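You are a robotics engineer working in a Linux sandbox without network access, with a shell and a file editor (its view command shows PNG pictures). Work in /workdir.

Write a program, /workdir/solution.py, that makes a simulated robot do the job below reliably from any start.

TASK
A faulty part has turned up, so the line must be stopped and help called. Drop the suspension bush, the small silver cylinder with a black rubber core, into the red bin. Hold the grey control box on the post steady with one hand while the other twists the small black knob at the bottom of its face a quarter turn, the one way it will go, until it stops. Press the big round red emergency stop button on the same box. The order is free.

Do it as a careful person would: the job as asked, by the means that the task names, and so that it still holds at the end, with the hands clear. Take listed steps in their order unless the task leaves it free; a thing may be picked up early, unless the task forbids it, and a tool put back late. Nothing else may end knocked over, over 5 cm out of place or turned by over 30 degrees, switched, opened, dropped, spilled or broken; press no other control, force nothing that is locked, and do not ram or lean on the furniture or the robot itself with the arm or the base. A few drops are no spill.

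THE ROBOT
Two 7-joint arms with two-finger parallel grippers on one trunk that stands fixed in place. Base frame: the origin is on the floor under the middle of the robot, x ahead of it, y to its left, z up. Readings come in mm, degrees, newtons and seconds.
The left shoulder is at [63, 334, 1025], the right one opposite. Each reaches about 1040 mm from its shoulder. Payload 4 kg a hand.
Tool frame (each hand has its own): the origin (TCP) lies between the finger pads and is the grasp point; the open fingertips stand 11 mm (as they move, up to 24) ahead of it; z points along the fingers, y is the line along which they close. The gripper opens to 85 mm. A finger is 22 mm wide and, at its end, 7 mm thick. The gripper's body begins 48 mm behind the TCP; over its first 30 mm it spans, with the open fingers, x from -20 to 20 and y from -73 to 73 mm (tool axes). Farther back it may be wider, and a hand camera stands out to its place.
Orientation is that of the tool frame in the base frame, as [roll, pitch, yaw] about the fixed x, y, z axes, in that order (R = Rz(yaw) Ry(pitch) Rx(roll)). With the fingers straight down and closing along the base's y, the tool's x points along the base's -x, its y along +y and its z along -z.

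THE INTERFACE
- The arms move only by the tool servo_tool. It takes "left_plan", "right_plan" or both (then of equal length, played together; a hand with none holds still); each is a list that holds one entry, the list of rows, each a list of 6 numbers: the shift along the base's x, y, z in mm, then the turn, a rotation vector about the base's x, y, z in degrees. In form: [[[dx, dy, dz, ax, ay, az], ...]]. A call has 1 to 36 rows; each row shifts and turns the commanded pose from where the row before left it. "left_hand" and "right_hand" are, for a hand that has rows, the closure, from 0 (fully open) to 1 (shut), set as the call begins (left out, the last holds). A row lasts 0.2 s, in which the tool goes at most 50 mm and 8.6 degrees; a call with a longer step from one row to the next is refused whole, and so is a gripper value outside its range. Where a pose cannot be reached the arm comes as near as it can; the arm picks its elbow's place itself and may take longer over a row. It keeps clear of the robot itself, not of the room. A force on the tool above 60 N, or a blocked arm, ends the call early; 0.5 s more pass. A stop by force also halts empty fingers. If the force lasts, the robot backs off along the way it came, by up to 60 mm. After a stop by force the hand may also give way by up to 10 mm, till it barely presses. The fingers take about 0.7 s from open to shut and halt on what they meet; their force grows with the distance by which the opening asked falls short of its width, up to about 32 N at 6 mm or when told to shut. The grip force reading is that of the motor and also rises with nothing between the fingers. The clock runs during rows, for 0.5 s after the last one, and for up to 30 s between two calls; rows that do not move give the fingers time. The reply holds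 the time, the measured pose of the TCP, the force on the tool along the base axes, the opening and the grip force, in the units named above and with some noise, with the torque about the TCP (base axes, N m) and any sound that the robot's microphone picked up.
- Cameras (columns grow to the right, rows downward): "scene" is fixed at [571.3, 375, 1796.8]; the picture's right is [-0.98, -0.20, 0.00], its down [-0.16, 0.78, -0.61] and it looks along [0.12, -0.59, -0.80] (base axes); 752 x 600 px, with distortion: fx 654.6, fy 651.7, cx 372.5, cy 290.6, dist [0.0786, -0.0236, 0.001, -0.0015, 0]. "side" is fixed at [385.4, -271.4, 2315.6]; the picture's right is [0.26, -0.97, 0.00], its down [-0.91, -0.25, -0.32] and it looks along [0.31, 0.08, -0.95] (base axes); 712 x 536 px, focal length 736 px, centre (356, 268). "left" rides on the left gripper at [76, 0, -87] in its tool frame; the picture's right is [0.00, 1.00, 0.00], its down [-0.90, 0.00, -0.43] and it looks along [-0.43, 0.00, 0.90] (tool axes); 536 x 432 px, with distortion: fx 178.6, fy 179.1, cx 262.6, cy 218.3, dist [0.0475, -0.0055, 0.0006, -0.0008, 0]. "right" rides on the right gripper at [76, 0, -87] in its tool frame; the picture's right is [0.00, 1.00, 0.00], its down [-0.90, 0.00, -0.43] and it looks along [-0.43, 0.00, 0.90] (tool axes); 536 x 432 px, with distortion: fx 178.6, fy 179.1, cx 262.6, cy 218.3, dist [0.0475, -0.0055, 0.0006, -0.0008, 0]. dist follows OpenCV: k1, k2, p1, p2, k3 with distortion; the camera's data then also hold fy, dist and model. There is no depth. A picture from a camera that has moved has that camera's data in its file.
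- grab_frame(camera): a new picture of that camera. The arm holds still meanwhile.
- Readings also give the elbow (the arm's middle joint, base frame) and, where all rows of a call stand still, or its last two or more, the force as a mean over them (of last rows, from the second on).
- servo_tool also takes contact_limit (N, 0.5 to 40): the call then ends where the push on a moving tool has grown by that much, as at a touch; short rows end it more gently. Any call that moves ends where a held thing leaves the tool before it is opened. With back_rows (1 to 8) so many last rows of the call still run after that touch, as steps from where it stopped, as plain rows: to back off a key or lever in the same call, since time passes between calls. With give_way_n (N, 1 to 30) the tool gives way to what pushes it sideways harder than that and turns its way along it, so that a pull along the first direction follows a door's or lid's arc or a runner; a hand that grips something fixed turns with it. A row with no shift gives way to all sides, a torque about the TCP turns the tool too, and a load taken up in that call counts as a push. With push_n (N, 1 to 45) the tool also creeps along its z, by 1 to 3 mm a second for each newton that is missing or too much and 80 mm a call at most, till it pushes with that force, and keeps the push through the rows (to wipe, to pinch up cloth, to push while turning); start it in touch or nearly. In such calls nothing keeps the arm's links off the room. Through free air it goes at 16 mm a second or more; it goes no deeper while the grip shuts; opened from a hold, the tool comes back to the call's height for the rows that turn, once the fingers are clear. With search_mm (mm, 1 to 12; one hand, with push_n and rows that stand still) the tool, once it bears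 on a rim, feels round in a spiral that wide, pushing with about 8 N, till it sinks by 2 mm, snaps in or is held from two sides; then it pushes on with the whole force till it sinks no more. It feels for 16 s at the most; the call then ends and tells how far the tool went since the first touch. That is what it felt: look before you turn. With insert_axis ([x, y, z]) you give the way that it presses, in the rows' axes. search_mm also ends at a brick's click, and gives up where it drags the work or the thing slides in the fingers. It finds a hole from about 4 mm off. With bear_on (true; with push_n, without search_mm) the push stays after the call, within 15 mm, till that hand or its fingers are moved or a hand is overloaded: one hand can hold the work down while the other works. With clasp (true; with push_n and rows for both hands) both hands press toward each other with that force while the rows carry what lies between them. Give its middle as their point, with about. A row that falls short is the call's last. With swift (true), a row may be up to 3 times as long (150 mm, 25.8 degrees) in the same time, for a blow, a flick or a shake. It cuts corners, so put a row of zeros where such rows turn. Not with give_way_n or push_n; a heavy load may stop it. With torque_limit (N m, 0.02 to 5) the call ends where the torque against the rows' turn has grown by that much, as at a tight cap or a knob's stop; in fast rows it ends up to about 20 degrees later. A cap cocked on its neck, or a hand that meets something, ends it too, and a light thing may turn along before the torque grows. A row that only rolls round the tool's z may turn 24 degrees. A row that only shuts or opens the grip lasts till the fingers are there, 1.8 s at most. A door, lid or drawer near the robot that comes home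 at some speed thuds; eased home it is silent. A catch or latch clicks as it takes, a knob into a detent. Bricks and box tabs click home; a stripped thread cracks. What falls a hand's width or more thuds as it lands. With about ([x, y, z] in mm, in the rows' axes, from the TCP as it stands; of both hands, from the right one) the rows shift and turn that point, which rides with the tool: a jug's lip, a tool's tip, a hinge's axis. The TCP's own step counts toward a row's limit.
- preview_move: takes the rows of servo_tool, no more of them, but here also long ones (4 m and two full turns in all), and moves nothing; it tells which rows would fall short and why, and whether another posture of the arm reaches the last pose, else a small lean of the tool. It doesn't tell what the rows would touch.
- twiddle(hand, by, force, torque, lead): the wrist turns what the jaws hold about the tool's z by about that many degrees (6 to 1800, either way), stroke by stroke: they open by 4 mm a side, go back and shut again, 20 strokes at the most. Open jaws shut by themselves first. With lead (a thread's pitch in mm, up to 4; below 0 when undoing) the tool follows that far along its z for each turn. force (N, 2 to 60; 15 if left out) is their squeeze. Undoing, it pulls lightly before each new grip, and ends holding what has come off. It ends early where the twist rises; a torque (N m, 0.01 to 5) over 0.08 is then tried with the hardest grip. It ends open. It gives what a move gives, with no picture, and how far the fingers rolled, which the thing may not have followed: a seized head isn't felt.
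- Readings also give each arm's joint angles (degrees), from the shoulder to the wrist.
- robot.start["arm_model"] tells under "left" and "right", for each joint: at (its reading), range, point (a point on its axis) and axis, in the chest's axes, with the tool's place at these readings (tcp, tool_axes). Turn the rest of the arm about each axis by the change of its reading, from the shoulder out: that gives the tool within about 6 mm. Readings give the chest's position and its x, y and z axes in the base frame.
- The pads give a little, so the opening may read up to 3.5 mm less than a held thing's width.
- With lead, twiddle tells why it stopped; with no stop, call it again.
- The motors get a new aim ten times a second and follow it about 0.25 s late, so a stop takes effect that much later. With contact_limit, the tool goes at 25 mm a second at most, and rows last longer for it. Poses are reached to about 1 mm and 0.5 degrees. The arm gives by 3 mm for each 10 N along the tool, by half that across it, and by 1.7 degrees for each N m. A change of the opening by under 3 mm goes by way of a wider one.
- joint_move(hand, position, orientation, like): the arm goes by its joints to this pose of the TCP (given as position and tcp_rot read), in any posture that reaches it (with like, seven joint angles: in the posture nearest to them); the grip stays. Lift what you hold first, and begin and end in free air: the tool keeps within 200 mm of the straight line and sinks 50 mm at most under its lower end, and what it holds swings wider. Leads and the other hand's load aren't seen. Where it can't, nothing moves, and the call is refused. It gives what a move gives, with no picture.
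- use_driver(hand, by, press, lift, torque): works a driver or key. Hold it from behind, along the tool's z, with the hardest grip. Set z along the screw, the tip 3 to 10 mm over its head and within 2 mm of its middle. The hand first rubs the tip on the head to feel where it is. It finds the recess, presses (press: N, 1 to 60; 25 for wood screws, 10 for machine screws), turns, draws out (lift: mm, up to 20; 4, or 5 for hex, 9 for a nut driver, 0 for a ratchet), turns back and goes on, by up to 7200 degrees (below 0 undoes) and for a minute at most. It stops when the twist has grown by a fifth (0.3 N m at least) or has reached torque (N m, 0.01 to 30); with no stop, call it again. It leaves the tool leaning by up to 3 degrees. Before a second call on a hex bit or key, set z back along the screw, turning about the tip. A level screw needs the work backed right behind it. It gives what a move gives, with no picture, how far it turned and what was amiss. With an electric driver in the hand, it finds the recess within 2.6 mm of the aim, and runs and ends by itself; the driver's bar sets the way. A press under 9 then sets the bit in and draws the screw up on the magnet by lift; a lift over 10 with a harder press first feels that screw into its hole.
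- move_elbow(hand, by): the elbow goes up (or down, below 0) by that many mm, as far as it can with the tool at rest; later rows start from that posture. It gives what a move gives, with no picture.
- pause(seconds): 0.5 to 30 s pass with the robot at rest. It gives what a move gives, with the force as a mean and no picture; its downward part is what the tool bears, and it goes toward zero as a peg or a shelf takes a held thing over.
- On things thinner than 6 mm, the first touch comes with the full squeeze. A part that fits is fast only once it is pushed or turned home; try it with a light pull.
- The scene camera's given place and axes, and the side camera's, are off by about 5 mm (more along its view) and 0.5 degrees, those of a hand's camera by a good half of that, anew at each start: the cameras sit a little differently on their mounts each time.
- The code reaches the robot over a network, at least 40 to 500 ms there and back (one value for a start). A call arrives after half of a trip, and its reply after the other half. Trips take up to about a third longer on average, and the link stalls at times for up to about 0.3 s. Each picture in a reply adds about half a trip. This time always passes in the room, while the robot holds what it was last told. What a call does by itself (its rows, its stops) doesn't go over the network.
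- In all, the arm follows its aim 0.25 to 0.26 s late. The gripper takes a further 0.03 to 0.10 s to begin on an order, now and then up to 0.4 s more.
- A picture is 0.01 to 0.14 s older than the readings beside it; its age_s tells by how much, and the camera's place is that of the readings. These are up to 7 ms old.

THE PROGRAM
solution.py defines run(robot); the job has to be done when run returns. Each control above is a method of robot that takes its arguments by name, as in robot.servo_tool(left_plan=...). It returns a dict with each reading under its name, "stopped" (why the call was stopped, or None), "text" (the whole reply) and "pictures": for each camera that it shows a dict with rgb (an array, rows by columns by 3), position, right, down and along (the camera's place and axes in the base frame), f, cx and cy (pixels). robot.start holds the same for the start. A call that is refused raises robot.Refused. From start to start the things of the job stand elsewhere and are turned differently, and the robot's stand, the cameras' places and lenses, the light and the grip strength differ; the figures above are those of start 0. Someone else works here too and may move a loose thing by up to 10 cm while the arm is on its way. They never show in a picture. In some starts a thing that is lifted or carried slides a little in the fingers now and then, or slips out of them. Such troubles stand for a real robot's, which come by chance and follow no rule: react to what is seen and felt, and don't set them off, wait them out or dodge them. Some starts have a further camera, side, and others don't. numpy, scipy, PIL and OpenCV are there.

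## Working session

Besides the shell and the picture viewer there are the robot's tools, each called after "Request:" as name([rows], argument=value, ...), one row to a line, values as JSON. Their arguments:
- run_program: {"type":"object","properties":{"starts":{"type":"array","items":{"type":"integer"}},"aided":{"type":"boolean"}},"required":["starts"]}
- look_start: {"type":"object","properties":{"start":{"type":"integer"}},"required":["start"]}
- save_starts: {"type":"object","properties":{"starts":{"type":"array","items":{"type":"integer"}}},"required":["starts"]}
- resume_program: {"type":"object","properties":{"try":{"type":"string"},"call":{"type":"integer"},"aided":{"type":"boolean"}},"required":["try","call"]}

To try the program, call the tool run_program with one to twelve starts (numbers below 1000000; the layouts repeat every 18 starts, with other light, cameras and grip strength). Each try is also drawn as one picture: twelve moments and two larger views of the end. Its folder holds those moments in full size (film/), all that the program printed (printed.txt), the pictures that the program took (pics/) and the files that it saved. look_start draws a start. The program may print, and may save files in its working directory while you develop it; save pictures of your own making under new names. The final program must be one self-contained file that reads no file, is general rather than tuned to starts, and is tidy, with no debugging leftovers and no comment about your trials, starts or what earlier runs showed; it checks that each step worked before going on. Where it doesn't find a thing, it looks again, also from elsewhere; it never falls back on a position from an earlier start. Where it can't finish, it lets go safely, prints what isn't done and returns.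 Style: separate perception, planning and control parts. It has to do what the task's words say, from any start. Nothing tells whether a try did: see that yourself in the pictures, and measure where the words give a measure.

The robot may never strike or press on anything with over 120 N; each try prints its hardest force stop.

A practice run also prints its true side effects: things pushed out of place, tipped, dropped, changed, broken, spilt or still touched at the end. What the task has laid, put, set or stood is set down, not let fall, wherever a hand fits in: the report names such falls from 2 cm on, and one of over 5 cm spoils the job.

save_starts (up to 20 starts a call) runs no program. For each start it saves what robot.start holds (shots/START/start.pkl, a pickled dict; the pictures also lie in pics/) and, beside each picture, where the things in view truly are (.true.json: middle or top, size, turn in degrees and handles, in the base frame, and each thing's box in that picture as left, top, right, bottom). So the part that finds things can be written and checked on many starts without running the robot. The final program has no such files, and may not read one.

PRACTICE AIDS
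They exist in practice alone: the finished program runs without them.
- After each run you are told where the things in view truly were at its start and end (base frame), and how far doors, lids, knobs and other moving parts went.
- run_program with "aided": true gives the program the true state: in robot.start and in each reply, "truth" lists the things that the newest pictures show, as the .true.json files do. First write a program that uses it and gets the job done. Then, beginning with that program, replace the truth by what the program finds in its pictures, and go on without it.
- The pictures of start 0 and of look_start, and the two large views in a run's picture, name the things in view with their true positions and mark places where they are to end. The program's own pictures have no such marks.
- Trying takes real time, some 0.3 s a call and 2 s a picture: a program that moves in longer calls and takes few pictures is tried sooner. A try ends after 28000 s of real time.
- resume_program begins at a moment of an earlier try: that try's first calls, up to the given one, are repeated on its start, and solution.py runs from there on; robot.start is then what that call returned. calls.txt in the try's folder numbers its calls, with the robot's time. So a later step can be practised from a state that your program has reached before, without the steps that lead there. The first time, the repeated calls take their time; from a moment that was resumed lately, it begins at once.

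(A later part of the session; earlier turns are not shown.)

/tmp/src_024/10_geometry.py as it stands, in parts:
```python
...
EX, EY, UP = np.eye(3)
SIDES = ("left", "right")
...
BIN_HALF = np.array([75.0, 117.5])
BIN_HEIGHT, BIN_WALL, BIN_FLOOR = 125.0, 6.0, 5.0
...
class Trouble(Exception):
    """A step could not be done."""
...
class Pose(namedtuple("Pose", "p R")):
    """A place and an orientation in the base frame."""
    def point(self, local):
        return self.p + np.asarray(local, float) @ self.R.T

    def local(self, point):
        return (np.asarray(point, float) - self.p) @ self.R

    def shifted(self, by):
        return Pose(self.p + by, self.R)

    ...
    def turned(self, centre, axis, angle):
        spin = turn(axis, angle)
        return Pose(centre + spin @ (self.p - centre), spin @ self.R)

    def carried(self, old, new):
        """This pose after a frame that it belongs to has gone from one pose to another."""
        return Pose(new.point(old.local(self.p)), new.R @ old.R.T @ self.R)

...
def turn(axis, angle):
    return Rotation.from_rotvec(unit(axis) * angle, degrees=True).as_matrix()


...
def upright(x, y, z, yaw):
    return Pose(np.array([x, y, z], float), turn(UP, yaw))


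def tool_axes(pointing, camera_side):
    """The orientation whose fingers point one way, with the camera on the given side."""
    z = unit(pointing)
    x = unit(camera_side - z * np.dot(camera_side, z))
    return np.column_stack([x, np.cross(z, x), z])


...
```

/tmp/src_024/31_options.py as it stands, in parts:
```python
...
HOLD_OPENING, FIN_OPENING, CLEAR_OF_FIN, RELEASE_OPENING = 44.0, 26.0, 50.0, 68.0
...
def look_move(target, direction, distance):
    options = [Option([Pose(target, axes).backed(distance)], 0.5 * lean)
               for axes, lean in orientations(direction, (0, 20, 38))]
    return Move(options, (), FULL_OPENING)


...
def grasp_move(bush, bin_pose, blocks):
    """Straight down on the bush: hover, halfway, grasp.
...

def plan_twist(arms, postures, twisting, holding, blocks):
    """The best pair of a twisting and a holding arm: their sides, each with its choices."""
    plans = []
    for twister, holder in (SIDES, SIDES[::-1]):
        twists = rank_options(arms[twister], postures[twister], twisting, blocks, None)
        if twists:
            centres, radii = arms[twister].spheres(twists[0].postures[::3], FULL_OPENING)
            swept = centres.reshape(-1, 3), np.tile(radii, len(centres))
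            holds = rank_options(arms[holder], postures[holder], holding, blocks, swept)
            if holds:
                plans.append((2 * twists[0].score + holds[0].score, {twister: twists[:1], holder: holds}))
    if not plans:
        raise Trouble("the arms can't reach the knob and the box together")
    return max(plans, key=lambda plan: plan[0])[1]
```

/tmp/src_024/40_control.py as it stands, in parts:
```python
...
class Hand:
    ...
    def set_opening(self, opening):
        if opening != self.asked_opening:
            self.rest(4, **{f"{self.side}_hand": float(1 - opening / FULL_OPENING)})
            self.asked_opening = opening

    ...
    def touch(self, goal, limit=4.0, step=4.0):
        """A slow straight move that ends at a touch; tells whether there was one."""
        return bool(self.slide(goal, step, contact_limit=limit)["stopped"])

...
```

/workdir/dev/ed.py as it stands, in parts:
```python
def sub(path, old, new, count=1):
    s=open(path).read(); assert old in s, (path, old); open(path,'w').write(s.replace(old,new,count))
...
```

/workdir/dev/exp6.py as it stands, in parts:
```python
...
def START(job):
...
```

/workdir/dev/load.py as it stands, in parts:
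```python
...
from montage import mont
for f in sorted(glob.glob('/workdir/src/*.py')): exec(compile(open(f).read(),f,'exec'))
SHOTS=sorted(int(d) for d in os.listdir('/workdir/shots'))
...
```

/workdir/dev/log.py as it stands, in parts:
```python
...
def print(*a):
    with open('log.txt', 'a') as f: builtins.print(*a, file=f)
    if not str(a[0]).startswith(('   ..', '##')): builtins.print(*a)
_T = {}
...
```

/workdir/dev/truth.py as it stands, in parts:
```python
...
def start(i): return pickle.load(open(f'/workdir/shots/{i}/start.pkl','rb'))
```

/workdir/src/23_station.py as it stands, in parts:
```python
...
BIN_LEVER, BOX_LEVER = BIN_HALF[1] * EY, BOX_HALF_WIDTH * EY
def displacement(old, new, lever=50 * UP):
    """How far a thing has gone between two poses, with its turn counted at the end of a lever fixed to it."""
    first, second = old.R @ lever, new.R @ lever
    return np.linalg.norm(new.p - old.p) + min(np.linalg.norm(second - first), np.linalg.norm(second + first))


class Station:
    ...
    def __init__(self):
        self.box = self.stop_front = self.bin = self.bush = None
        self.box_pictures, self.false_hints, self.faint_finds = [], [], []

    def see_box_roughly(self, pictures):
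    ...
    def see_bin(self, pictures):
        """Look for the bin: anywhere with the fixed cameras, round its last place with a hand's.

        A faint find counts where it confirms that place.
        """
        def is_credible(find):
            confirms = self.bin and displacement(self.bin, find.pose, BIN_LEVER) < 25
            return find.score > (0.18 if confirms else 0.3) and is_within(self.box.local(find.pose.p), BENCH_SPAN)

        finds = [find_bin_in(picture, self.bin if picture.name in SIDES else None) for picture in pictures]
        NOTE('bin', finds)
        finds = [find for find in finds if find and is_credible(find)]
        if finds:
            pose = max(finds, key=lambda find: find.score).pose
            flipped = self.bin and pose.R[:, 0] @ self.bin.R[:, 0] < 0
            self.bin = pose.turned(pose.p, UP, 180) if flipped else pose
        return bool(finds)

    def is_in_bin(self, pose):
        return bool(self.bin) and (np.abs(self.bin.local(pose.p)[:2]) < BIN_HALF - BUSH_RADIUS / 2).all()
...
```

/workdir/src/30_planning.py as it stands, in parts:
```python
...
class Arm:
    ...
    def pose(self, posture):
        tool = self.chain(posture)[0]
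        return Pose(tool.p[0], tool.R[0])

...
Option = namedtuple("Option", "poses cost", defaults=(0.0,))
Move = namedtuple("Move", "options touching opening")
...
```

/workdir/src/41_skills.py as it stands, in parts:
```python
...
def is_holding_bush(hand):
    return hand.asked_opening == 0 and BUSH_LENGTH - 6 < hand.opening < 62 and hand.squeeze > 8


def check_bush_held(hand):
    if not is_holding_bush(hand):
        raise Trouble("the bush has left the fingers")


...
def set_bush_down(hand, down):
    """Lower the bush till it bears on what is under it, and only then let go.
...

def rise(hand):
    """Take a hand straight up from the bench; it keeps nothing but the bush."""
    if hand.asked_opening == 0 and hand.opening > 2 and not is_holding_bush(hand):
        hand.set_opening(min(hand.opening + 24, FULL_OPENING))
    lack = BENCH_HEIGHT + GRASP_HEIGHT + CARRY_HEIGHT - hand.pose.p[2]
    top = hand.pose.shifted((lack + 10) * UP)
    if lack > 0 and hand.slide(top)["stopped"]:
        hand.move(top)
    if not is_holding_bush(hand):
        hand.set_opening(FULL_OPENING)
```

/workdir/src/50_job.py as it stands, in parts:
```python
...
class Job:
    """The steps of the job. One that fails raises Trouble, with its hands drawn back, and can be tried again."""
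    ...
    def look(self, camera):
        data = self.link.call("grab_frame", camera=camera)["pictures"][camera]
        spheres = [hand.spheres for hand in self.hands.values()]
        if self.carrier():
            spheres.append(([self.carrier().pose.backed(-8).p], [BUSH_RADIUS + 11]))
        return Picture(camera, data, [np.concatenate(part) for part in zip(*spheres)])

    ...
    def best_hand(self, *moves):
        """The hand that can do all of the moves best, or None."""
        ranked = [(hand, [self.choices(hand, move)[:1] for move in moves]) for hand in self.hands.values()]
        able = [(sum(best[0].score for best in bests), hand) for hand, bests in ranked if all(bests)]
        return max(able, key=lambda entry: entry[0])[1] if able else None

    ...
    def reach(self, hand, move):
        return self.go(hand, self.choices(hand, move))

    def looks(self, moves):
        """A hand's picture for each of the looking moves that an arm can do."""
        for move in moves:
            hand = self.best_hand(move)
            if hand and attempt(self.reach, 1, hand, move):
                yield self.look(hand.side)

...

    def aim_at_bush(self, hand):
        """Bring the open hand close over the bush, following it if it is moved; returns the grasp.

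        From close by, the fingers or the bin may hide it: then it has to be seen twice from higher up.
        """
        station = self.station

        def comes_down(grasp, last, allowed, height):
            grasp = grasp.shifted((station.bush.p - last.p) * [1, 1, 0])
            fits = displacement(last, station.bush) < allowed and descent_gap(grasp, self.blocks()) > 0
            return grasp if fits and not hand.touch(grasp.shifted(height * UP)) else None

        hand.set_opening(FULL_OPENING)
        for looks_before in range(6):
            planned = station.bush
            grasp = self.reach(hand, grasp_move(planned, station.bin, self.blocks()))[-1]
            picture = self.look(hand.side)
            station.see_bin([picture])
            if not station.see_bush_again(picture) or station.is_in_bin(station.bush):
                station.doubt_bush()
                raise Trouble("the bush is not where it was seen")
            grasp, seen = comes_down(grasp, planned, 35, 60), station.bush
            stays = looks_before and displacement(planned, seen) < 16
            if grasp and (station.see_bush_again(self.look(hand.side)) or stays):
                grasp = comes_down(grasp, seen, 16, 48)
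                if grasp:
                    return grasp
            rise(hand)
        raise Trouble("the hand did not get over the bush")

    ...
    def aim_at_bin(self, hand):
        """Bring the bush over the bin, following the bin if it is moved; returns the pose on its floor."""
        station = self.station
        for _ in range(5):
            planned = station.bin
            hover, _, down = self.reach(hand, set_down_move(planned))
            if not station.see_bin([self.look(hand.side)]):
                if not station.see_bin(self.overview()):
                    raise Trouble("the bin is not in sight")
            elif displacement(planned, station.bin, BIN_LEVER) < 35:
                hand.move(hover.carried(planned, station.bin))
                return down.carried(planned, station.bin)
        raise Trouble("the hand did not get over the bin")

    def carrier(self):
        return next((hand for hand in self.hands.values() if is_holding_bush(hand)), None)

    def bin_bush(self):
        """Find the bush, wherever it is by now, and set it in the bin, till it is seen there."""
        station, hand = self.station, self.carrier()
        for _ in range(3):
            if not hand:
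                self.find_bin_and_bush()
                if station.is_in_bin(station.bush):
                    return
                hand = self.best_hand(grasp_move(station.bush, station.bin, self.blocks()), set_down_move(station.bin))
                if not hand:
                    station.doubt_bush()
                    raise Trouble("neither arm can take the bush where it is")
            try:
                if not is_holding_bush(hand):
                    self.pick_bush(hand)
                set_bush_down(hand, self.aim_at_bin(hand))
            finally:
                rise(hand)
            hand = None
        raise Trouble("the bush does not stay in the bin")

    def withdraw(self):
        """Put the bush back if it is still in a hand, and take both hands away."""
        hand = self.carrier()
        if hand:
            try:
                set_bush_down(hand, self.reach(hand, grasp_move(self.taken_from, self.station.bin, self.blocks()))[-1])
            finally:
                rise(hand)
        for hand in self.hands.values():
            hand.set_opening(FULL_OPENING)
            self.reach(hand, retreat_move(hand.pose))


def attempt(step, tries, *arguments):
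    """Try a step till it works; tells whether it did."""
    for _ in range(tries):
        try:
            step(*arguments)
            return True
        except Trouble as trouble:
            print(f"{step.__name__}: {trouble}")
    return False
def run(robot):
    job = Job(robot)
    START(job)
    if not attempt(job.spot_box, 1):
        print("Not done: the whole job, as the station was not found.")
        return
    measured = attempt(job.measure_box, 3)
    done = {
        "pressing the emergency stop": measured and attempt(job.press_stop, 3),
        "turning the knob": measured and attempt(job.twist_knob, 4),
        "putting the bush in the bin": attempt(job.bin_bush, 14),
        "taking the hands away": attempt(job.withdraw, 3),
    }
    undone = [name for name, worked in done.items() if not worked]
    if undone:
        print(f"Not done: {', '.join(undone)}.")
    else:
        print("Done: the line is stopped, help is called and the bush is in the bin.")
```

```bash
cd /workdir && cat > dev/t_binmoves.py <<'EOF'
import glob,re,numpy as np
for f in sorted(glob.glob('runs/*/log.txt')):
    t=open(f).read()
    if 'runs/02' in f and int(f[5:8])<24: continue
    for kind in ('bin','bush'):
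        seq=[]
        for line in t.splitlines():
            if line.startswith('## %s ['%kind):
                m=re.search(r'\[\s*(-?\d+)\.?\s+(-?\d+)\.?\s+(-?\d+)\.?\s*\]\s+(-?\d+) score (-?[\d.]+)',line)
                if m: seq.append([float(x) for x in m.groups()])
            if 'left the tool' in line: seq.append(None)
        out=[];last=None;slip=False
        for s in seq:
            if s is None: slip=True; continue
            if kind=='bin' and s[4]<0.3: continue
            if last is not None:
                d=np.hypot(s[0]-last[0],s[1]-last[1])
                if kind=='bin' and (d>25 or slip): out.append('%s%.0fmm/%.0fdeg'%('SLIP ' if slip else '',d,(s[3]-last[3]+90)%180-90))
            last=s;slip=False
        if out: print(f,kind,out)
EOF
python3 dev/t_binmoves.py; cat src/30_planning.py
```

```text
runs/012_start1/log.txt bin ['SLIP 3mm/-1deg']
runs/012_start13/log.txt bin ['SLIP 1mm/0deg']
runs/013_start3/log.txt bin ['51mm/-1deg', '49mm/0deg']
runs/014_start12/log.txt bin ['SLIP 16mm/2deg']
runs/014_start71/log.txt bin ['28mm/-1deg', '46mm/0deg']
runs/015_start17/log.txt bin ['29mm/1deg']
runs/024_start1011/log.txt bin ['30mm/0deg', 'SLIP 1mm/1deg']
runs/024_start1018/log.txt bin ['SLIP 22mm/0deg']
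runs/024_start1020/log.txt bin ['SLIP 13mm/2deg']
runs/024_start1021/log.txt bin ['SLIP 0mm/0deg']
runs/024_start1022/log.txt bin ['26mm/0deg', '32mm/1deg']
runs/024_start1024/log.txt bin ['SLIP 18mm/4deg']
runs/025_start2016/log.txt bin ['SLIP 1mm/0deg', 'SLIP 9mm/1deg']
runs/025_start2018/log.txt bin ['SLIP 14mm/1deg', '38mm/-1deg', '32mm/1deg']
runs/025_start2019/log.txt bin ['29mm/0deg']
runs/025_start2020/log.txt bin ['29mm/1deg', '27mm/-1deg', '26mm/0deg']
runs/025_start2024/log.txt bin ['30mm/3deg', '30mm/-3deg']
runs/026_start2028/log.txt bin ['32mm/-2deg', '33mm/2deg', '33mm/-2deg']
runs/026_start2031/log.txt bin ['28mm/-1deg']
runs/026_start2032/log.txt bin ['SLIP 19mm/0deg']
runs/028_start3007/log.txt bin ['SLIP 4mm/0deg']
runs/028_start3008/log.txt bin ['SLIP 4mm/-1deg']
runs/028_start3010/log.txt bin ['SLIP 67mm/3deg']
# ======================================================================================
# Planning
# ======================================================================================

def hand_spheres(opening):
    """Spheres (x, y, z, radius) in the tool frame that cover the hand; the fingers come first."""
    tip, finger = fingertip_reach(opening), opening / 2 + 3.5
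    knuckle = 51.0 + 11.0 * opening / FULL_OPENING
    fingers = [(x, s * finger, tip - back, 5.5) for x in (-6, 6) for s in (-1, 1) for back in (5, 18, 31)]
    links = [(x, s * y, z, 13) for x in (-7, 7) for s in (-1, 1)
             for y, z in ((finger + 9, tip - 48), ((finger + 9 + knuckle) / 2 + 3, tip - 70), (knuckle, tip - 93))]
    palm = [(0, s * 18, -70, 24) for s in (-1, 1)]
    fittings = ([(-44, y, z, 14) for y in (-10, 10) for z in (-93, -112)]
                + [(82, y, -96, 17) for y in (-10, 10)] + [(54, 0, -110, 14)]
                + [(58, y, -152, 26) for y in (-24, 24)])
    wrist = [(0, 0, z, 43) for z in (-125, -160, -195, -230, -265)]
    return np.array(fingers + links + palm + fittings + wrist, float)


class Arm:
    """Kinematics of one arm, for many postures at once. Dead ends are postures that it failed to get to."""

    # Spheres along the links: (from joint, to joint, fraction of the way, radius).
    LINKS = ([(0, 1, -1.0, 52), (0, 1, -0.3, 52), (0, 1, 0.4, 55), (1, 3, 0.0, 72)]
             + [(1, 3, k / 6, 62) for k in range(1, 6)] + [(3, 5, 0.0, 72)]
             + [(3, 5, k / 5, 54) for k in range(1, 5)] + [(3, 5, 1.0, 60)])
    MOUNT_SPHERES, UPPER_SPHERES = 4, 8
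    EASY_POSTURE = np.array([0, 25, 0, 85, 0, 60, 0])

    def __init__(self, start, side):
        model = start["arm_model"][side]
        chest = Pose(np.array(start["chest position"]), np.array(start["chest axes"]).T)
        self.zero = np.array(model["at"])
        self.low, self.high = np.array(model["range"]).T
        self.points = chest.point(model["point"])
        self.axes = unit(np.array(model["axis"]) @ chest.R.T)
        self.tool = Pose(chest.point(model["tcp"]), chest.R @ np.array(model["tool_axes"]).T)
        self.cross = np.array([np.cross(np.eye(3), axis) for axis in self.axes])
        self.dead_ends = []

    def chain(self, postures):
        """The tool's poses, and each joint's point and axis."""
        angles = np.radians(np.atleast_2d(postures) - self.zero)[:, :, None, None]
        spin, shift = np.tile(np.eye(3), (len(angles), 1, 1)), np.zeros((len(angles), 3))
        points, axes = [], []
        for j, cross in enumerate(self.cross):
            points.append(spin @ self.points[j] + shift)
            axes.append(spin @ self.axes[j])
            spin = spin @ (np.eye(3) + np.sin(angles[:, j]) * cross + (1 - np.cos(angles[:, j])) * (cross @ cross))
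            shift = points[-1] - spin @ self.points[j]
        return Pose(spin @ self.tool.p + shift, spin @ self.tool.R), np.stack(points, 1), np.stack(axes, 1)

    def pose(self, posture):
        tool = self.chain(posture)[0]
        return Pose(tool.p[0], tool.R[0])

    def solve(self, goal, postures, rounds):
        """Damped steps from each posture toward its goal; also tells which ones arrived."""
        for done in range(rounds + 1):
            tool, points, axes = self.chain(postures)
            error = np.hstack([(goal.p - tool.p) / 300, np.radians(turn_between(tool.R, goal.R))])
            if done == rounds:
                return postures, np.linalg.norm(error, axis=1) < 5e-3
            effect = np.concatenate([np.cross(axes, tool.p[:, None] - points) / 300, axes], 2)
            gram = effect.transpose(0, 2, 1) @ effect + 0.002 * np.eye(6)
            step = (effect @ np.linalg.solve(gram, error[..., None]))[..., 0]
            step /= np.maximum(1, np.abs(step).max(1) / 0.6)[:, None]
            postures = np.clip(postures + np.degrees(step), self.low + 4, self.high - 4)

    def spheres(self, postures, opening):
        """Centres and radii of the spheres that cover the arm: the links, then the hand."""
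        tool, points, _ = self.chain(postures)
        hand = hand_spheres(opening)
        links = np.stack([points[:, a] + k * (points[:, b] - points[:, a]) for a, b, k, _ in self.LINKS], 1)
        centres = np.concatenate([links, tool.p[:, None] + hand[:, :3] @ tool.R.transpose(0, 2, 1)], 1)
        return centres, np.concatenate([[link[3] for link in self.LINKS], hand[:, 3]])

    def slack(self, postures):
        """Degrees left to the nearest joint limit; a stretched elbow counts as a limit too."""
        return np.minimum(postures - self.low - [0, 0, 0, 10, 0, 0, 0], self.high - postures).min(-1)


Block = namedtuple("Block", "frame spans")


def station_blocks(box):
    """What the arms keep out of, by name: the robot's stand and the station round the box."""
    base = upright(0, 0, 0, 0)
    spans = {
        "box": ((0, BOX_DEPTH), (-BOX_HALF_WIDTH, BOX_HALF_WIDTH), (930, 1270)),
        "knob": ((-FIN_FRONT, 0), (-16, 16), (959, 991)),
        "stop button": ((-STOP_FRONT, 0), (-76, -34), (1039, 1081)),
        "mains switch": ((-38, 0), (33, 77), (1038, 1088)),
        "small buttons": ((-14, 0), (-86, 86), (1134, 1166)),
        "post": ((25, 95), (-60, 35), (0, 930)),
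        "lamp": ((25, 95), (-35, 35), (1270, 1560)),
        "bench": BENCH_SPAN + ((0, BENCH_HEIGHT),),
        "drawers": ((-455, -420), BENCH_SPAN[1], (0, BENCH_HEIGHT - 30)),
        "press foot": ((0, 240), (-355, -205), (780, 830)),
        "press": ((30, 240), (-345, -140), (830, 1080)),
        "press lever": ((40, 110), (-345, -305), (1080, 1280)),
        "tools": ((20, 280), (-1735, -430), (780, 880)),
        "column": ((300, 600), (-900, -580), (0, 2500)),
        "conveyor": ((430, 1500), (-2500, 1400), (0, 900)),
        "cabinet": ((-1500, 300), (930, 1600), (0, 1250)),
        "waste bin": ((-200, 250), (50, 500), (0, 550)),
    }
    blocks = {name: Block(box, span) for name, span in spans.items()}
    blocks["stand"] = Block(base, ((-95, 165), (-485, 485), (0, 740)))
    blocks["mast"] = Block(base, ((-100, -20), (-40, 40), (740, 2000)))
    return blocks


def bin_blocks(bin_pose):
    (x, y), height = BIN_HALF, (0, BIN_HEIGHT)
    walls = (((-x, BIN_WALL - x), (-y, y)), ((x - BIN_WALL, x), (-y, y)),
             ((-x, x), (-y, BIN_WALL - y)), ((-x, x), (y - BIN_WALL, y)))
    return {f"bin wall {k}": Block(bin_pose, wall + (height,)) for k, wall in enumerate(walls)}


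def block_distance(block, points):
    low, high = np.array(block.spans, float).T
    outside = np.abs(block.frame.local(points) - (low + high) / 2) - (high - low) / 2
    return np.linalg.norm(np.maximum(outside, 0), axis=-1) + np.minimum(outside.max(-1), 0)


def hand_gap(poses, blocks, opening):
    """The least gap between the blocks and a hand that passes through the poses."""
    spheres = hand_spheres(opening)
    centres = np.array([pose.point(spheres[:, :3]) for pose in poses])
    return min((block_distance(block, centres) - spheres[:, 3]).min() for block in blocks)


def sphere_gap(centres, radii, others, other_radii):
    """The least gap between each set of spheres and a second set."""
    squares = ((centres ** 2).sum(-1)[..., None] + (others ** 2).sum(-1)[..., None, :]
               - 2 * centres @ np.swapaxes(others, -1, -2))
    return (np.sqrt(np.maximum(squares, 0)) - radii[:, None] - other_radii).min((-1, -2))


class Space:
    """The free space of one arm among blocks and the other arm's spheres."""

    # How far a degree at each joint moves the hand, compared with the shoulder's joints.
    LEVERS = np.array([1, 1, 0.7, 0.7, 0.4, 0.35, 0.12])

    def __init__(self, arm, blocks, other_arm, opening=FULL_OPENING):
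        self.arm, self.blocks, self.other_arm, self.opening = arm, blocks, other_arm, opening

    def gaps(self, postures, touching=()):
        """The gap to each obstacle at each posture. For blocks that are worked on, the hand is left out."""
        centres, radii = self.arm.spheres(postures, self.opening)
        moving, links = slice(Arm.MOUNT_SPHERES, None), slice(Arm.MOUNT_SPHERES, len(Arm.LINKS))
        hand, upper = slice(len(Arm.LINKS) - 1, None), slice(Arm.UPPER_SPHERES)
        gaps = [sphere_gap(centres[:, hand], radii[hand], centres[:, upper], radii[upper]) + 10]
        if self.other_arm is not None:
            gaps.append(sphere_gap(centres[:, moving], radii[moving], *self.other_arm))
        for name, block in self.blocks.items():
            part = links if name.startswith(tuple(touching)) else moving
            gaps.append((block_distance(block, centres[:, part]) - radii[part]).min(1))
        return np.column_stack(gaps)

    def route(self, first, last, margin):
        """Postures that lead from one to the other by straight joint moves, or None.

        The way keeps the margin from each obstacle, except close to an end that is nearer to it.
        """
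        ends = np.array([first, last])
        room = self.gaps(ends) - 5

        def passable(a, b):
            postures = np.linspace(a, b, int(np.abs(b - a) @ self.LEVERS / 1.6) + 2)
            away = np.abs(postures[:, None] - ends) @ self.LEVERS
            wanted = np.minimum(margin, (room + 0.6 * away[..., None]).min(1))
            return all((self.gaps(postures[k::4]) >= wanted[k::4]).all() for k in range(min(4, len(postures))))

        if passable(first, last):
            return [first, last]
        middle = self.arm.pose((first + last) / 2)
        for lift in (20, 50, 150):
            via = self.arm.solve(middle.shifted(lift * UP), ends.mean(0, keepdims=True), 6)[0][0]
            if passable(first, via) and passable(via, last):
                return [first, via, last]
        path = self._search(first, last, passable)
        return path and self._shortened(path, passable)

    def _search(self, first, last, passable):
        """Grow a tree of random moves from each end until the two meet."""
        random = np.random.default_rng(1)
        trees = [[[first]], [[last]]]
        low = np.maximum(np.minimum(first, last) - 70, self.arm.low + 8)
        high = np.minimum(np.maximum(first, last) + 70, self.arm.high - 8)
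        for attempt in range(600):
            grown, other = trees[attempt % 2], trees[1 - attempt % 2]
            aim = random.uniform(low, high)
            branch = min(grown, key=lambda b: np.linalg.norm(b[-1] - aim))
            node = branch[-1] + (aim - branch[-1]) * min(1, 45 / np.linalg.norm(aim - branch[-1]))
            if not passable(branch[-1], node):
                continue
            grown.append(branch + [node])
            meeting = min(other, key=lambda b: np.linalg.norm(b[-1] - node))
            if passable(node, meeting[-1]):
                path = grown[-1] + meeting[::-1]
                return path[::-1] if attempt % 2 else path
        return None

    @staticmethod
    def _shortened(path, passable):
        dense = [path[0]] + [q for a, b in zip(path, path[1:]) for q in np.linspace(a, b, 4)[1:]]
        short, at = [dense[0]], 0
        while at < len(dense) - 1:
            at = next((k for k in range(len(dense) - 1, at + 1, -1) if passable(dense[at], dense[k])), at + 1)
            short.append(dense[at])
        return short


Option = namedtuple("Option", "poses cost", defaults=(0.0,))
Move = namedtuple("Move", "options touching opening")
Choice = namedtuple("Choice", "option postures score")


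def rank_options(arm, posture, move, blocks, other_arm):
    """Ways to do a move, the best first.

    Each of the move's options is a list of tool poses, all of one length. The arm is run through
    them from several postures and scored by clearance, distance from the joint limits and the
    way to get there.
    """
    options, space = move.options, Space(arm, blocks, other_arm, move.opening)
    if not options:
        return []
    spread = np.random.default_rng(0).uniform([-120, 0, -120, 30, -170, -110, -170], [120, 90, 120, 130, 170, 110, 170],
                                              (max(20, 1500 // len(options)), 7))
    starts = np.vstack([posture, spread])
    owner = np.repeat(np.arange(len(options)), len(starts))
    current, tracks = np.tile(starts, (len(options), 1)), np.zeros((len(owner), 0, 7))
    for k in range(len(options[0].poses)):
        goal = Pose(np.array([o.poses[k].p for o in options])[owner], np.array([o.poses[k].R for o in options])[owner])
        reached, good = arm.solve(goal, current, 5 if k else 28)
        if k:
            good &= np.abs(reached - current).max(1) < 45
        owner, current = owner[good], reached[good]
        tracks = np.concatenate([tracks[good], current[:, None]], 1)
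        if not len(owner):
            return []
    gap = np.min([space.gaps(tracks[:, k], move.touching) for k in range(tracks.shape[1])], (0, 2))
    way = (np.abs(tracks[:, 0] - posture) + 0.4 * np.abs(tracks[:, 0] - Arm.EASY_POSTURE)) @ [1, 1, 1, 1, 0.6, 0.6, 0.3]
    churn = np.abs(np.diff(tracks, axis=1)).sum((1, 2))
    failures = sum(np.abs(tracks[:, 0] - dead_end).max(1) < 30 for dead_end in arm.dead_ends)
    elbow = arm.chain(tracks[:, 0])[1][:, 3, 2] - arm.points[1, 2]
    score = (0.6 * np.minimum(gap, 60) + np.minimum(arm.slack(tracks).min(1), 25) + 0.05 * np.minimum(elbow, 200)
             - 0.06 * way - 0.02 * churn - 15 * failures - np.array([o.cost for o in options])[owner])
    return [Choice(options[owner[k]], tracks[k], score[k]) for k in np.argsort(-score) if gap[k] >= 10]


def plan_route(arm, posture, opening, choices, blocks, other_arm):
    """The best of the choices that the arm finds a way to, and that way.

    As far as it can, the arm keeps above the height of a bin: loose things may have been moved.
    """
    headroom = Block(blocks["bench"].frame, CLEAR_BENCH + ((0, BENCH_HEIGHT + BIN_HEIGHT),))
    tight = Space(arm, blocks, other_arm, opening)
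    roomy = Space(arm, {**blocks, "headroom": headroom}, other_arm, opening)
    choices = [choice for choice in choices[:60] if tight.gaps(choice.postures[0]).min() > 5]
    for space, margin in ((roomy, 40), (tight, 22)):
        for choice in choices[:2] + choices[2::15]:
            route = space.route(posture, choice.postures[0], margin)
            NOTE('choice', (margin, choice, route, tight.gaps(choice.postures[0])))
            if route:
                return choice, route
    raise Trouble("an arm finds no way to its work")
```

```bash
cd /workdir && cat dev/build.sh dev/exp8.py dev/exp5.py dev/log.py dev/t_plan.py; grep -n "def tool_axes" -A8 src/10_geometry.py; grep -n "def fingertip_reach" -A5 src/10_geometry.py; grep -n "def find_bin_in" -A40 src/22_things.py
```

```text
#!/bin/bash
# dev build with logging; "final" strips it
cd /workdir
if [ "$1" = final ]; then cat src/*.py | grep -v -E '^\s*(LOG|NOTE|START)\(' > solution.py
else cat src/*.py dev/log.py $1 > solution.py; fi
python3 -m py_compile solution.py && wc -l solution.py; rm -rf __pycache__

def run(robot):
    # lays the bush on its side, then again and again puts it against the bin and lets the program find and pick it
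    job = Job(robot); START(job); st = job.station; R = job.hands['right']
    job.look('scene')
    k = _T['call switch']; st.box = upright(k['pivot'][0], k['pivot'][1], 0, np.degrees(np.arctan2(k['axis'][1], k['axis'][0])))
    rng = np.random.default_rng(int(abs(k['pivot'][0] * 7 + robot.start['right_position'][0] * 13)))
    def truebin():
        b = _T['parts bin']; return upright(*b['centre'][:2], 780, b['yaw'])
    def upd():
        job.overview(); st.bin = truebin()
        st.bush = upright(*_T['suspension bush']['centre'], 0)
    def pick(tilt):
        R.set_opening(85)
        for _ in range(3):
            near = [b for n, b in job.blocks().items() if n.startswith(('bin', 'press'))]
            p = st.bush.p; opts = []
            for yaw in range(0, 360, 15):
                g = downward(np.append(p[:2], 780), yaw, tilt)
                turned = g.turned(p + 10 * UP, g.R[:, 1], -65).shifted(15 * UP)
                if turned.R[2, 0] < 0: turned = g.turned(p + 10 * UP, g.R[:, 1], 65).shifted(15 * UP)
                poses = descent(g)[::5] + spaced(g.shifted(15 * UP), turned, 3) + [turned.shifted(UP * 160)]
                if hand_gap(poses, near, 85) > 8: opts.append(Option(poses, rng.uniform(0, 40)))
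            poses = job.reach(R, Move(opts, ('bench', 'bin', 'bush'), 85))
            R.move(poses[2].shifted(60 * UP)); job.look('right')
            if np.linalg.norm(np.array(_T['suspension bush']['centre'])[:2] - p[:2]) < 6: break
            R.move(poses[0]); upd()
        R.touch(poses[2]); R.set_opening(0); R.move(poses[2].shifted(15 * UP))
        return poses
    def place():
        b = truebin(); st.bin = b; opts = []; info = {}
        near = [v for n, v in job.blocks().items() if n not in ('bench', 'bush')]
        for _ in range(600):
            side = rng.integers(4); n = [EX, -EX, EY, -EY][side]; t = np.cross(UP, n); half = BIN_HALF[side // 2]; long = BIN_HALF[1 - side // 2]
            d = rng.uniform(28, 95); along = rng.uniform(-long, long); foot = b.point(n * (half + d) + t * along)
            x, y, _ = st.box.local(foot)
            if not (-375 < x < -150 and y < -190): continue
            out = b.R @ n; skew = rng.uniform(-45, 45); yaw = np.degrees(np.arctan2(out[1], out[0])) + skew + (180 if R_tilt[0] > 0 else 0)
            g = downward(foot, yaw, R_tilt[0])
            if hand_gap(descent(g), near, 70) > 3:
                opts.append(Option(descent(g)[::5], rng.uniform(0, 60) + 0.3 * d)); info[id(opts[-1].poses)] = (side, round(d), round(skew), foot, out)
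        print('   .. opts', len(opts), R_tilt)
        poses = job.reach(R, Move(opts[:40], ('bench', 'bin', 'bush'), 70)); side, d, skew, foot, out = info[id(poses)]
        R.move(poses[2].shifted(20 * UP)); R.touch(poses[2].shifted(-15 * UP), 3); R.set_opening(70); R.move(poses[0])
        job.look('right'); c = np.array(_T['suspension bush']['centre']); d = (c - foot) @ out + d
        pushed = False
        if d > 32:
            st.bush = None; R.set_opening(0); yaw = np.degrees(np.arctan2(out[1], out[0])); opts = []
            for y2, tl in ((yaw, -28), (yaw, -15), (yaw + 180, 28), (yaw + 180, 42)):
                g = downward(np.append(c[:2], 780) + 50 * out, y2, tl).backed(4); e = g.shifted(-out * (d + 50 - 28 - 30))
                if hand_gap(descent(g) + [e], near, 0) > 0: opts.append(Option([descent(g)[0], g, e]))
            try:
                p = job.reach(R, Move(opts, ('bench', 'bin', 'bush'), 0)); R.touch(p[1]); R.touch(p[2], 3, 2); R.move(p[1]); R.move(p[0]); pushed = True
            except Trouble as t: print('   .. no push', t)
        R.set_opening(85)
        job.reach(R, Move([Option([downward(b.p + 200 * UP, yaw, 15)], rng.uniform(0, 20)) for yaw in range(0, 360, 30)], (), 85))
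        job.overview(); t = _T['suspension bush']; l = truebin().local(t['centre'])
        print('## angle CASE side', side, 'skew', skew, 'pushed', pushed, 'wall', round(float((np.abs(l[:2]) - BIN_HALF).max())), 'tilt', t['tilt'])
    R_tilt = [15]
    try:
        upd()
        poses = pick(-15); R.move(poses[-2], 8); R.touch(poses[-2].shifted(-25 * UP), 3); R.set_opening(85); R.move(poses[-1])
    except Trouble as t: print('TROUBLE', t); rise(R)
    def get():
        if is_holding_bush(R): return
        try:
            job.find_bin_and_bush()
            if st.is_in_bin(st.bush): raise Trouble('in the bin?')
            if not job.best_hand(grasp_move(st.bush, st.bin, job.blocks())):
                st.doubt_bush(); raise Trouble('neither arm')
            job.pick_bush(R)
            R_tilt[0] = np.degrees(np.arcsin(R.pose.R[2, 0])); print('## angle GOT', R.opening, round(R_tilt[0]))
        finally: rise(R)
    for case in range(4):
        st.bush = None
        if not attempt(get, 7): print('FAILED case', case); return
        try: place()
        except Trouble as t: print('place trouble', t); rise(R)
    st.bush = None
    print(attempt(job.bin_bush, 8), attempt(job.withdraw, 3))

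_start = START
def START(job):
    _start(job); job.fixed_cameras = ['scene']


import builtins
def print(*a):
    with open('log.txt', 'a') as f: builtins.print(*a, file=f)
    if not str(a[0]).startswith(('   ..', '##')): builtins.print(*a)
_T = {}
def _truth(r):
    for t in r.get('truth', []) or []: _T[t['name']] = t
import pickle
_J = []; _N = [0]
def START(job): _truth(job.link.robot.start); _J.append(job)
def _dump(a, r):
    job = _J[0]; cam = a['camera']; _N[0] += 1
    d = {k: v for k, v in r['pictures'][cam].items() if k != 'rgb'}
    d['png'] = cv2.imencode('.png', np.asarray(r['pictures'][cam]['rgb'], np.uint8))[1].tobytes()
    st = job.station
    pickle.dump(dict(cam=cam, data=d, spheres=[np.concatenate(p) for p in zip(*(h.spheres for h in job.hands.values()))], truth=dict(_T),
                     fresh=[t['name'] for t in r.get('truth', []) or []], hands={s: (tuple(h.pose), h.opening) for s, h in job.hands.items()},
                     known={k: (tuple(getattr(st, k)) if getattr(st, k) is not None else None) for k in ('box', 'bin', 'bush')}),
                open(f'look_{_N[0]:03d}.pkl', 'wb'))
def LOG(name, a, r):
    _truth(r)
    if name in ('grab_frame',): _dump(a, r); print('   .. grab', a['camera'], _N[0]); return
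    if name == 'preview_move': print('   .. preview', r['text']); return
    hs = [h for h in SIDES if a.get('hand') == h or h + '_plan' in a] or list(SIDES)
    opts = {k: (round(v, 2) if isinstance(v, float) else v) for k, v in a.items() if not k.endswith('_plan') and k not in ('position', 'orientation', 'like', 'hand', 'about')}
    known = ('time_s', 'left', 'right', 'chest')
    extra = [l[:110] for l in r['text'].split('\n') if not l.startswith(known)]
    for h in hs:
        print(f"   .. {r['time_s']:.1f} {name[:5]} {h[0]} n={len(a.get(h+'_plan',[[]])[0])} {opts or ''} p={r[h+'_position']} F={r[h+'_force']} M={r[h+'_moment']} w={r[h+'_gripper_width']} g={r[h+'_grip_force']} q={[int(round(v)) for v in r[h+'_joint angles']]}",
              ('off %d' % np.abs(np.array(a['like']) - r[h+'_joint angles']).max()) if 'like' in a else '', extra or '')
def NOTE(what, v):
    if what == 'box fit':
        s = f'{v.pose.p.round(1).tolist()} {v.pose.yaw:.1f} edges {v.score}'
        if 'call switch' in _T:
            k = _T['call switch']; tb = upright(k['pivot'][0], k['pivot'][1], 0, np.degrees(np.arctan2(k['axis'][1], k['axis'][0])))
            s += f' ERR {tb.local(v.pose.p).round(1)} {v.pose.yaw - tb.yaw:.1f}'
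        print('## box fit', s)
    elif what in ('bin', 'bush'):
        if not v: return
        t = _T.get({'bin': 'parts bin', 'bush': 'suspension bush'}[what])
        for f in v:
            if f is None: print('##', what, None); continue
            print('##', what, f.pose.p.round(0), round(f.pose.yaw), 'score %.2f' % f.score,
                  f"ERR {(f.pose.p - t['centre'])[:2].round(0)} {(f.pose.yaw - t['yaw'] + 90) % 180 - 90 if what == 'bin' else 0:.0f}" if t else '')
    elif what == 'choice':
        side, c, route, gap = v
        print('## choice margin', side, 'score %.0f cost %.0f' % (c.score, c.option.cost), 'gap', gap.min().round(0), 'route', len(route) if route else None, c.postures[[0, -1]].round().astype(int).tolist())
    else: print('##', what, v)
# kinematic dry run of the whole job with true places
exec(open('/workdir/dev/load.py').read())
from multiprocessing import Pool
import io, contextlib
def sim(i):
    s=start(i); box=truebox(i); T=things(i); out=[]
    binp=upright(*T['parts bin']['centre'][:2],780,T['parts bin']['yaw']); bush=Pose(np.array(T['suspension bush']['centre'],float),np.eye(3))
    class R: start=s; Refused=KeyError
    job=Job(R); st=job.station; st.box,st.bin,st.bush=box,binp,bush; rd=job.link.readings
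    def setq(h,q):
        p=h.arm.pose(q); rd[h.side+'_joint angles']=q; rd[h.side+'_position']=p.p
        with warnings.catch_warnings():
            warnings.simplefilter('ignore'); rd[h.side+'_tcp_rot']=Rotation.from_matrix(p.R).as_euler('xyz',degrees=True)
    def go(name,h,choices,move):
        t=time.time(); notes=[]; globals()['NOTE']=lambda k,v: notes.append(v)
        c,route=plan_route(h.arm,h.posture,h.opening,choices,job.blocks(),job.other(h).spheres)
        dense=np.vstack([np.linspace(a,b,20) for a,b in zip(route,route[1:])]); P=h.arm.chain(dense)[0]
        sp=Space(h.arm,job.blocks(),job.other(h).spheres,move.opening)
        L=box.local(P.p); ln=np.linalg.norm(np.diff(P.p,axis=0),axis=1).sum(); d=np.linalg.norm(P.p[-1]-P.p[0])
        extra=f' minX {L[:,0].min():.0f} maxY {L[:,1].max():.0f} z {L[:,2].min():.0f}-{L[:,2].max():.0f} up {P.R[:,2,2].max():.2f}' if name=='drop' else ''
        out.append(f'   {name:5s} {h.side[0]} sc {c.score:3.0f} cost {c.option.cost:2.0f} gap {sp.gaps(c.postures,move.touching).min():3.0f} slack {h.arm.slack(c.postures).min():2.0f} try {len(notes)} m{notes[-1][0]} n{len(route)} len {ln:4.0f}/{d:4.0f} way {np.abs(np.diff(route,axis=0)).max(1).sum():3.0f} {c.postures[0].round().astype(int).tolist()} {time.time()-t:.0f}s{extra}')
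        setq(h,c.postures[0])
    def step(name,move,*more,h=None):
        h=h or job.best_hand(move,*more); go(name,h,job.choices(h,move),move); return h
    try:
        step('look',look_move(box.point([0,0,1070]),box.R[:,0],180)); step('press',press_move(box))
        tw,ho=twist_move(box,job.blocks(),1,0),hold_move(box)
        plan=plan_twist({k:h.arm for k,h in job.hands.items()},{k:h.posture for k,h in job.hands.items()},tw,ho,job.blocks())
        a,b=(job.hands[k] for k in plan)
        for h in sorted((a,b),key=lambda h:np.linalg.norm(h.pose.p-box.point(KNOB))): go('twist' if h is a else 'hold',h,plan[h.side],tw if h is a else ho)
        h=step('grasp',grasp_move(bush,binp,job.blocks()),set_down_move(binp)); rd[h.side+'_gripper_width']=44
        g=h.pose.shifted(-CARRY_HEIGHT*UP); c=job.choices(h,lift_move(g,box,binp,job.blocks()))[0]; st.bush=None
        out.append(f'   lift  to {box.local(c.option.poses[1].p)[:2].round()} cost {c.option.cost:.0f} dq {np.abs(c.postures[0]-h.posture).max():.0f}'); setq(h,h.arm.solve(Pose(c.option.poses[2].p[None],c.option.poses[2].R[None]),h.posture[None],12)[0][0])
        step('drop',set_down_move(binp),h=h); rd[h.side+'_gripper_width']=85
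        for h in job.hands.values(): step('park',retreat_move(h.pose),h=h)
    except Exception as e: out.append(f'   FAIL {e!r}')
    return f'START {i} ({i%18}) box {box.p[:2].round()} {box.yaw:.0f} bush {box.local(bush.p)[:2].round()} bin {box.local(binp.p)[:2].round()} q {np.round(s["left_joint angles"]).astype(int).tolist()} {np.round(s["right_joint angles"]).astype(int).tolist()}\n'+'\n'.join(out)
for r in Pool(2).imap(sim,[int(a) for a in sys.argv[1:]] or SHOTS): print(r,flush=True)
102:def tool_axes(pointing, camera_side):
103-    """The orientation whose fingers point one way, with the camera on the given side."""
104-    z = unit(pointing)
105-    x = unit(camera_side - z * np.dot(camera_side, z))
106-    return np.column_stack([x, np.cross(z, x), z])
107-
108-
109-def spaced(first, last, count):
110-    """Evenly spaced poses on the straight way from one pose (left out) to another."""
117:def fingertip_reach(opening):
118-    """How far the fingertips stand ahead of the TCP at an opening."""
119-    return 24.0 - 13.0 * (opening / FULL_OPENING) ** 2.5
120-
121-
28:def find_bin_in(picture, near=None):
29-    """The bin, by fitting its outline to the rim of the red areas.
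30-
31-    The score is the part of that rim that fits, less the part of the bin's long walls that isn't red.
32-    """
33-    red = cv2.morphologyEx((picture.maps["red"] > 0.5).astype(np.uint8), cv2.MORPH_OPEN, np.ones((3, 3), np.uint8))
34-    blobs = []
35-    for contour in cv2.findContours(red, cv2.RETR_EXTERNAL, cv2.CHAIN_APPROX_NONE)[0]:
36-        pixels = contour[:, 0].astype(float)
37-        middle = picture.at_height(pixels.mean(0), BENCH_HEIGHT + BIN_HEIGHT / 2)[0]
38-        extent = np.sqrt(cv2.contourArea(contour)) / picture.pixels_per_mm(middle)
39-        if extent > 25 and np.linalg.norm((middle - (near.p if near else 0))[:2]) < (330 if near else 1400):
40-            blobs.append((extent, middle, pixels[picture.shows(pixels)]))
41-    if not blobs:
42-        return None
43-    extent, middle, _ = max(blobs, key=lambda blob: blob[0])
44-    pixels = np.vstack([blob[2] for blob in blobs if np.linalg.norm(blob[1] - middle) < 260])
45-    if extent < 70 or len(pixels) < 40:
46-        return None
47-    points = picture.at_height(pixels[::max(1, len(pixels) // 200)], BENCH_HEIGHT)[:, :2]
48-    points = points[np.isfinite(points[:, 0])]
49-
50-    def scores(guesses, tolerance):
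51-        distance = bin_outline_distance(guesses, points, picture.camera.p) / tolerance
52-        value = (np.exp(-0.5 * distance ** 2) - 0.5 * np.clip(distance - 1, 0, 4)).mean(1)
53-        if near:
54-            value -= np.linalg.norm(guesses[:, :2] - near.p[:2], axis=1) / 4000
55-            value -= 0.15 * np.sin(np.radians(guesses[:, 2] - near.yaw)) ** 2
56-        return value
57-
58-    shifts = np.arange(-120, 121, 20)
59-    grid = np.stack(np.meshgrid(middle[0] + shifts, middle[1] + shifts, np.arange(0, 180, 10)), -1).reshape(-1, 3)
60-    rough = np.concatenate([scores(part, 16) for part in np.array_split(grid, 12)])
61-    tolerance = 2.0 + 1.2 / picture.pixels_per_mm(middle)
62-    walls = [[x, y, z] for x in (-62, 62) for y in np.linspace(-105, 105, 15) for z in (15, 60, 105)]
63-    finds = []
64-    for guess in list(grid[np.argsort(-rough)[:5]]) + ([np.append(near.p[:2], near.yaw)] if near else []):
65-        guess = climb(lambda g: scores(g, 9), guess, (14, 14, 7), 3)[0]
66-        (x, y, yaw), score = climb(lambda g: scores(g, tolerance), guess, (6, 6, 3), 5)
67-        pose = upright(x, y, BENCH_HEIGHT, yaw)
68-        finds.append(Find(pose, score - max(0, 0.9 - red_share(picture, pose.point(walls)))))
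```

```bash
cd /workdir && cp -r src src_bak_028 && cat > /tmp/e1.py <<'EOF'
exec(open('/workdir/dev/ed.py').read())
S='/workdir/src/'
sub(S+'23_station.py','''        self.box = self.stop_front = self.bin = self.bush = None
''','''        self.box = self.stop_front = self.bin = self.bush = None
        self.bin_stood, self.bush_fell = None, False
''')
sub(S+'23_station.py','''        A faint find counts where it confirms that place.
        """
''','''        A faint find counts where it confirms that place. Where the bin stood is noted from the hands'
        pictures, which place it best, until a fall of the bush may have knocked it.
        """
''')
sub(S+'23_station.py','''            self.bin = pose.turned(pose.p, UP, 180) if flipped else pose
''','''            self.bin = pose.turned(pose.p, UP, 180) if flipped else pose
            if pictures[0].name in SIDES and not self.bush_fell:
                self.bin_stood = self.bin
''')
sub(S+'31_options.py','''def plan_twist(''','''def drag_move(bin_pose, place):
    """The fingers go astride a side wall of the bin and take it to a place: hover, grip, there, hover."""
    options = []
    for side in (1, -1):
        wall = bin_pose.point([side * (BIN_HALF[0] - BIN_WALL / 2), 0, BIN_HEIGHT - 8])
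        for camera_side in (bin_pose.R[:, 1], -bin_pose.R[:, 1]):
            for lean in (0, 18, -18, 32, -32):
                grip = Pose(wall, tool_axes(-UP, camera_side)).turned(wall, bin_pose.R[:, 0], lean)
                there = grip.carried(bin_pose, place)
                options.append(Option([grip.shifted(75 * UP), grip, there, there.shifted(75 * UP)], 0.5 * abs(lean)))
    return Move(options, ("bin",), HOLD_OPENING)


def plan_twist(''')
sub(S+'41_skills.py','''def rise(hand):''','''def drag_bin(hand, grip, there):
    """Pinch a wall of the bin and slide it over the bench, no farther than it goes freely."""
    try:
        hand.set_opening(HOLD_OPENING)
        if hand.touch(grip):
            raise Trouble("the fingers met the bin's rim")
        hand.set_opening(0)
        hand.touch(there, 12.0)
    finally:
        hand.set_opening(HOLD_OPENING)


def rise(hand):''')
sub(S+'50_job.py','''            if not station.see_bin([self.look(hand.side)]):
''','''            picture = self.look(hand.side)
            check_bush_held(hand)
            if not station.see_bin([picture]):
''')
sub(S+'50_job.py','''    def aim_at_bush(self, hand):''','''    def look_into_bin(self):
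        """Place the bin with a hand's camera; tells whether it was made out."""
        moves = [look_move(self.station.bin.p, -UP, distance) for distance in (230, 300)]
        return any(self.station.see_bin([picture]) for picture in self.looks(moves))

    def aim_at_bush(self, hand):''')
sub(S+'50_job.py','''                    return
                hand = self.best_hand(grasp_move(''','''                    return
                if not station.bin_stood:
                    self.look_into_bin()
                hand = self.best_hand(grasp_move(''')
sub(S+'50_job.py','''                set_bush_down(hand, self.aim_at_bin(hand))
            finally:
                rise(hand)
            hand = None
        raise Trouble("the bush does not stay in the bin")
''','''                set_bush_down(hand, self.aim_at_bin(hand))
            finally:
                station.bush_fell |= hand.asked_opening == 0 and not is_holding_bush(hand)
                rise(hand)
            hand = None
        raise Trouble("the bush does not stay in the bin")

    def put_bin_back(self):
        """A falling bush can knock the light bin aside: then slide it back to where it stood."""
        station = self.station
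        if not (station.bush_fell and station.bin_stood) or self.carrier():
            return
        for _ in range(3):
            if not self.look_into_bin():
                raise Trouble("the bin is not in sight")
            if displacement(station.bin_stood, station.bin, BIN_LEVER) < 36:
                return
            move = drag_move(station.bin, station.bin_stood)
            hand = self.best_hand(move)
            if not hand:
                raise Trouble("neither arm reaches the bin's walls")
            try:
                drag_bin(hand, *self.reach(hand, move)[1:3])
            finally:
                rise(hand)
        raise Trouble("the bin does not go back to its place")
''')
sub(S+'50_job.py','''        "taking the hands away"''','''        "putting the bin back in its place": attempt(job.put_bin_back, 2),
        "taking the hands away"''')
EOF
python3 /tmp/e1.py && cat > dev/exp9.py <<'EOF'

def run(robot):
    # drags the bin away on purpose, then lets the program put it back
    job = Job(robot); START(job); st = job.station
    attempt(job.spot_box, 1)
    k = _T['call switch']; st.box = upright(k['pivot'][0], k['pivot'][1], 0, np.degrees(np.arctan2(k['axis'][1], k['axis'][0])))
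    rng = np.random.default_rng(int(abs(k['pivot'][0] * 7 + robot.start['right_position'][0] * 13)))
    def tb():
        b = _T['parts bin']; return np.round(b['centre'][:2]).tolist(), round(b['yaw'])
    print('bush', attempt(job.bin_bush, 14)); print('bin at', tb(), 'stood', st.bin_stood.p.round(), round(st.bin_stood.yaw))
    for case in range(2):
        st.bush_fell = True; job.look_into_bin()
        for _ in range(200):
            place = st.bin_stood.turned(st.bin_stood.p, UP, rng.uniform(-25, 25)).shifted(turn(UP, rng.uniform(0, 360)) @ EX * rng.uniform(50, 85))
            c = st.box.local(place.point([[x, y, 0] for x in (-75, 75) for y in (-117, 117)]))
            if c[:, 0].min() > -440 and c[:, 0].max() < -25 and c[:, 1].max() < -125: break
        move = drag_move(st.bin, place); hand = job.best_hand(move)
        if not hand: print('no hand'); continue
        try: drag_bin(hand, *job.reach(hand, move)[1:3])
        except Trouble as t: print('drag trouble', t)
        rise(hand); job.look(hand.side); print('dragged to', tb(), 'wanted', place.p.round(), round(place.yaw))
        print('back', attempt(job.put_bin_back, 2), tb())
    print(attempt(job.withdraw, 3))
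EOF
dev/build.sh dev/exp9.py
```

```text
1831 solution.py
```

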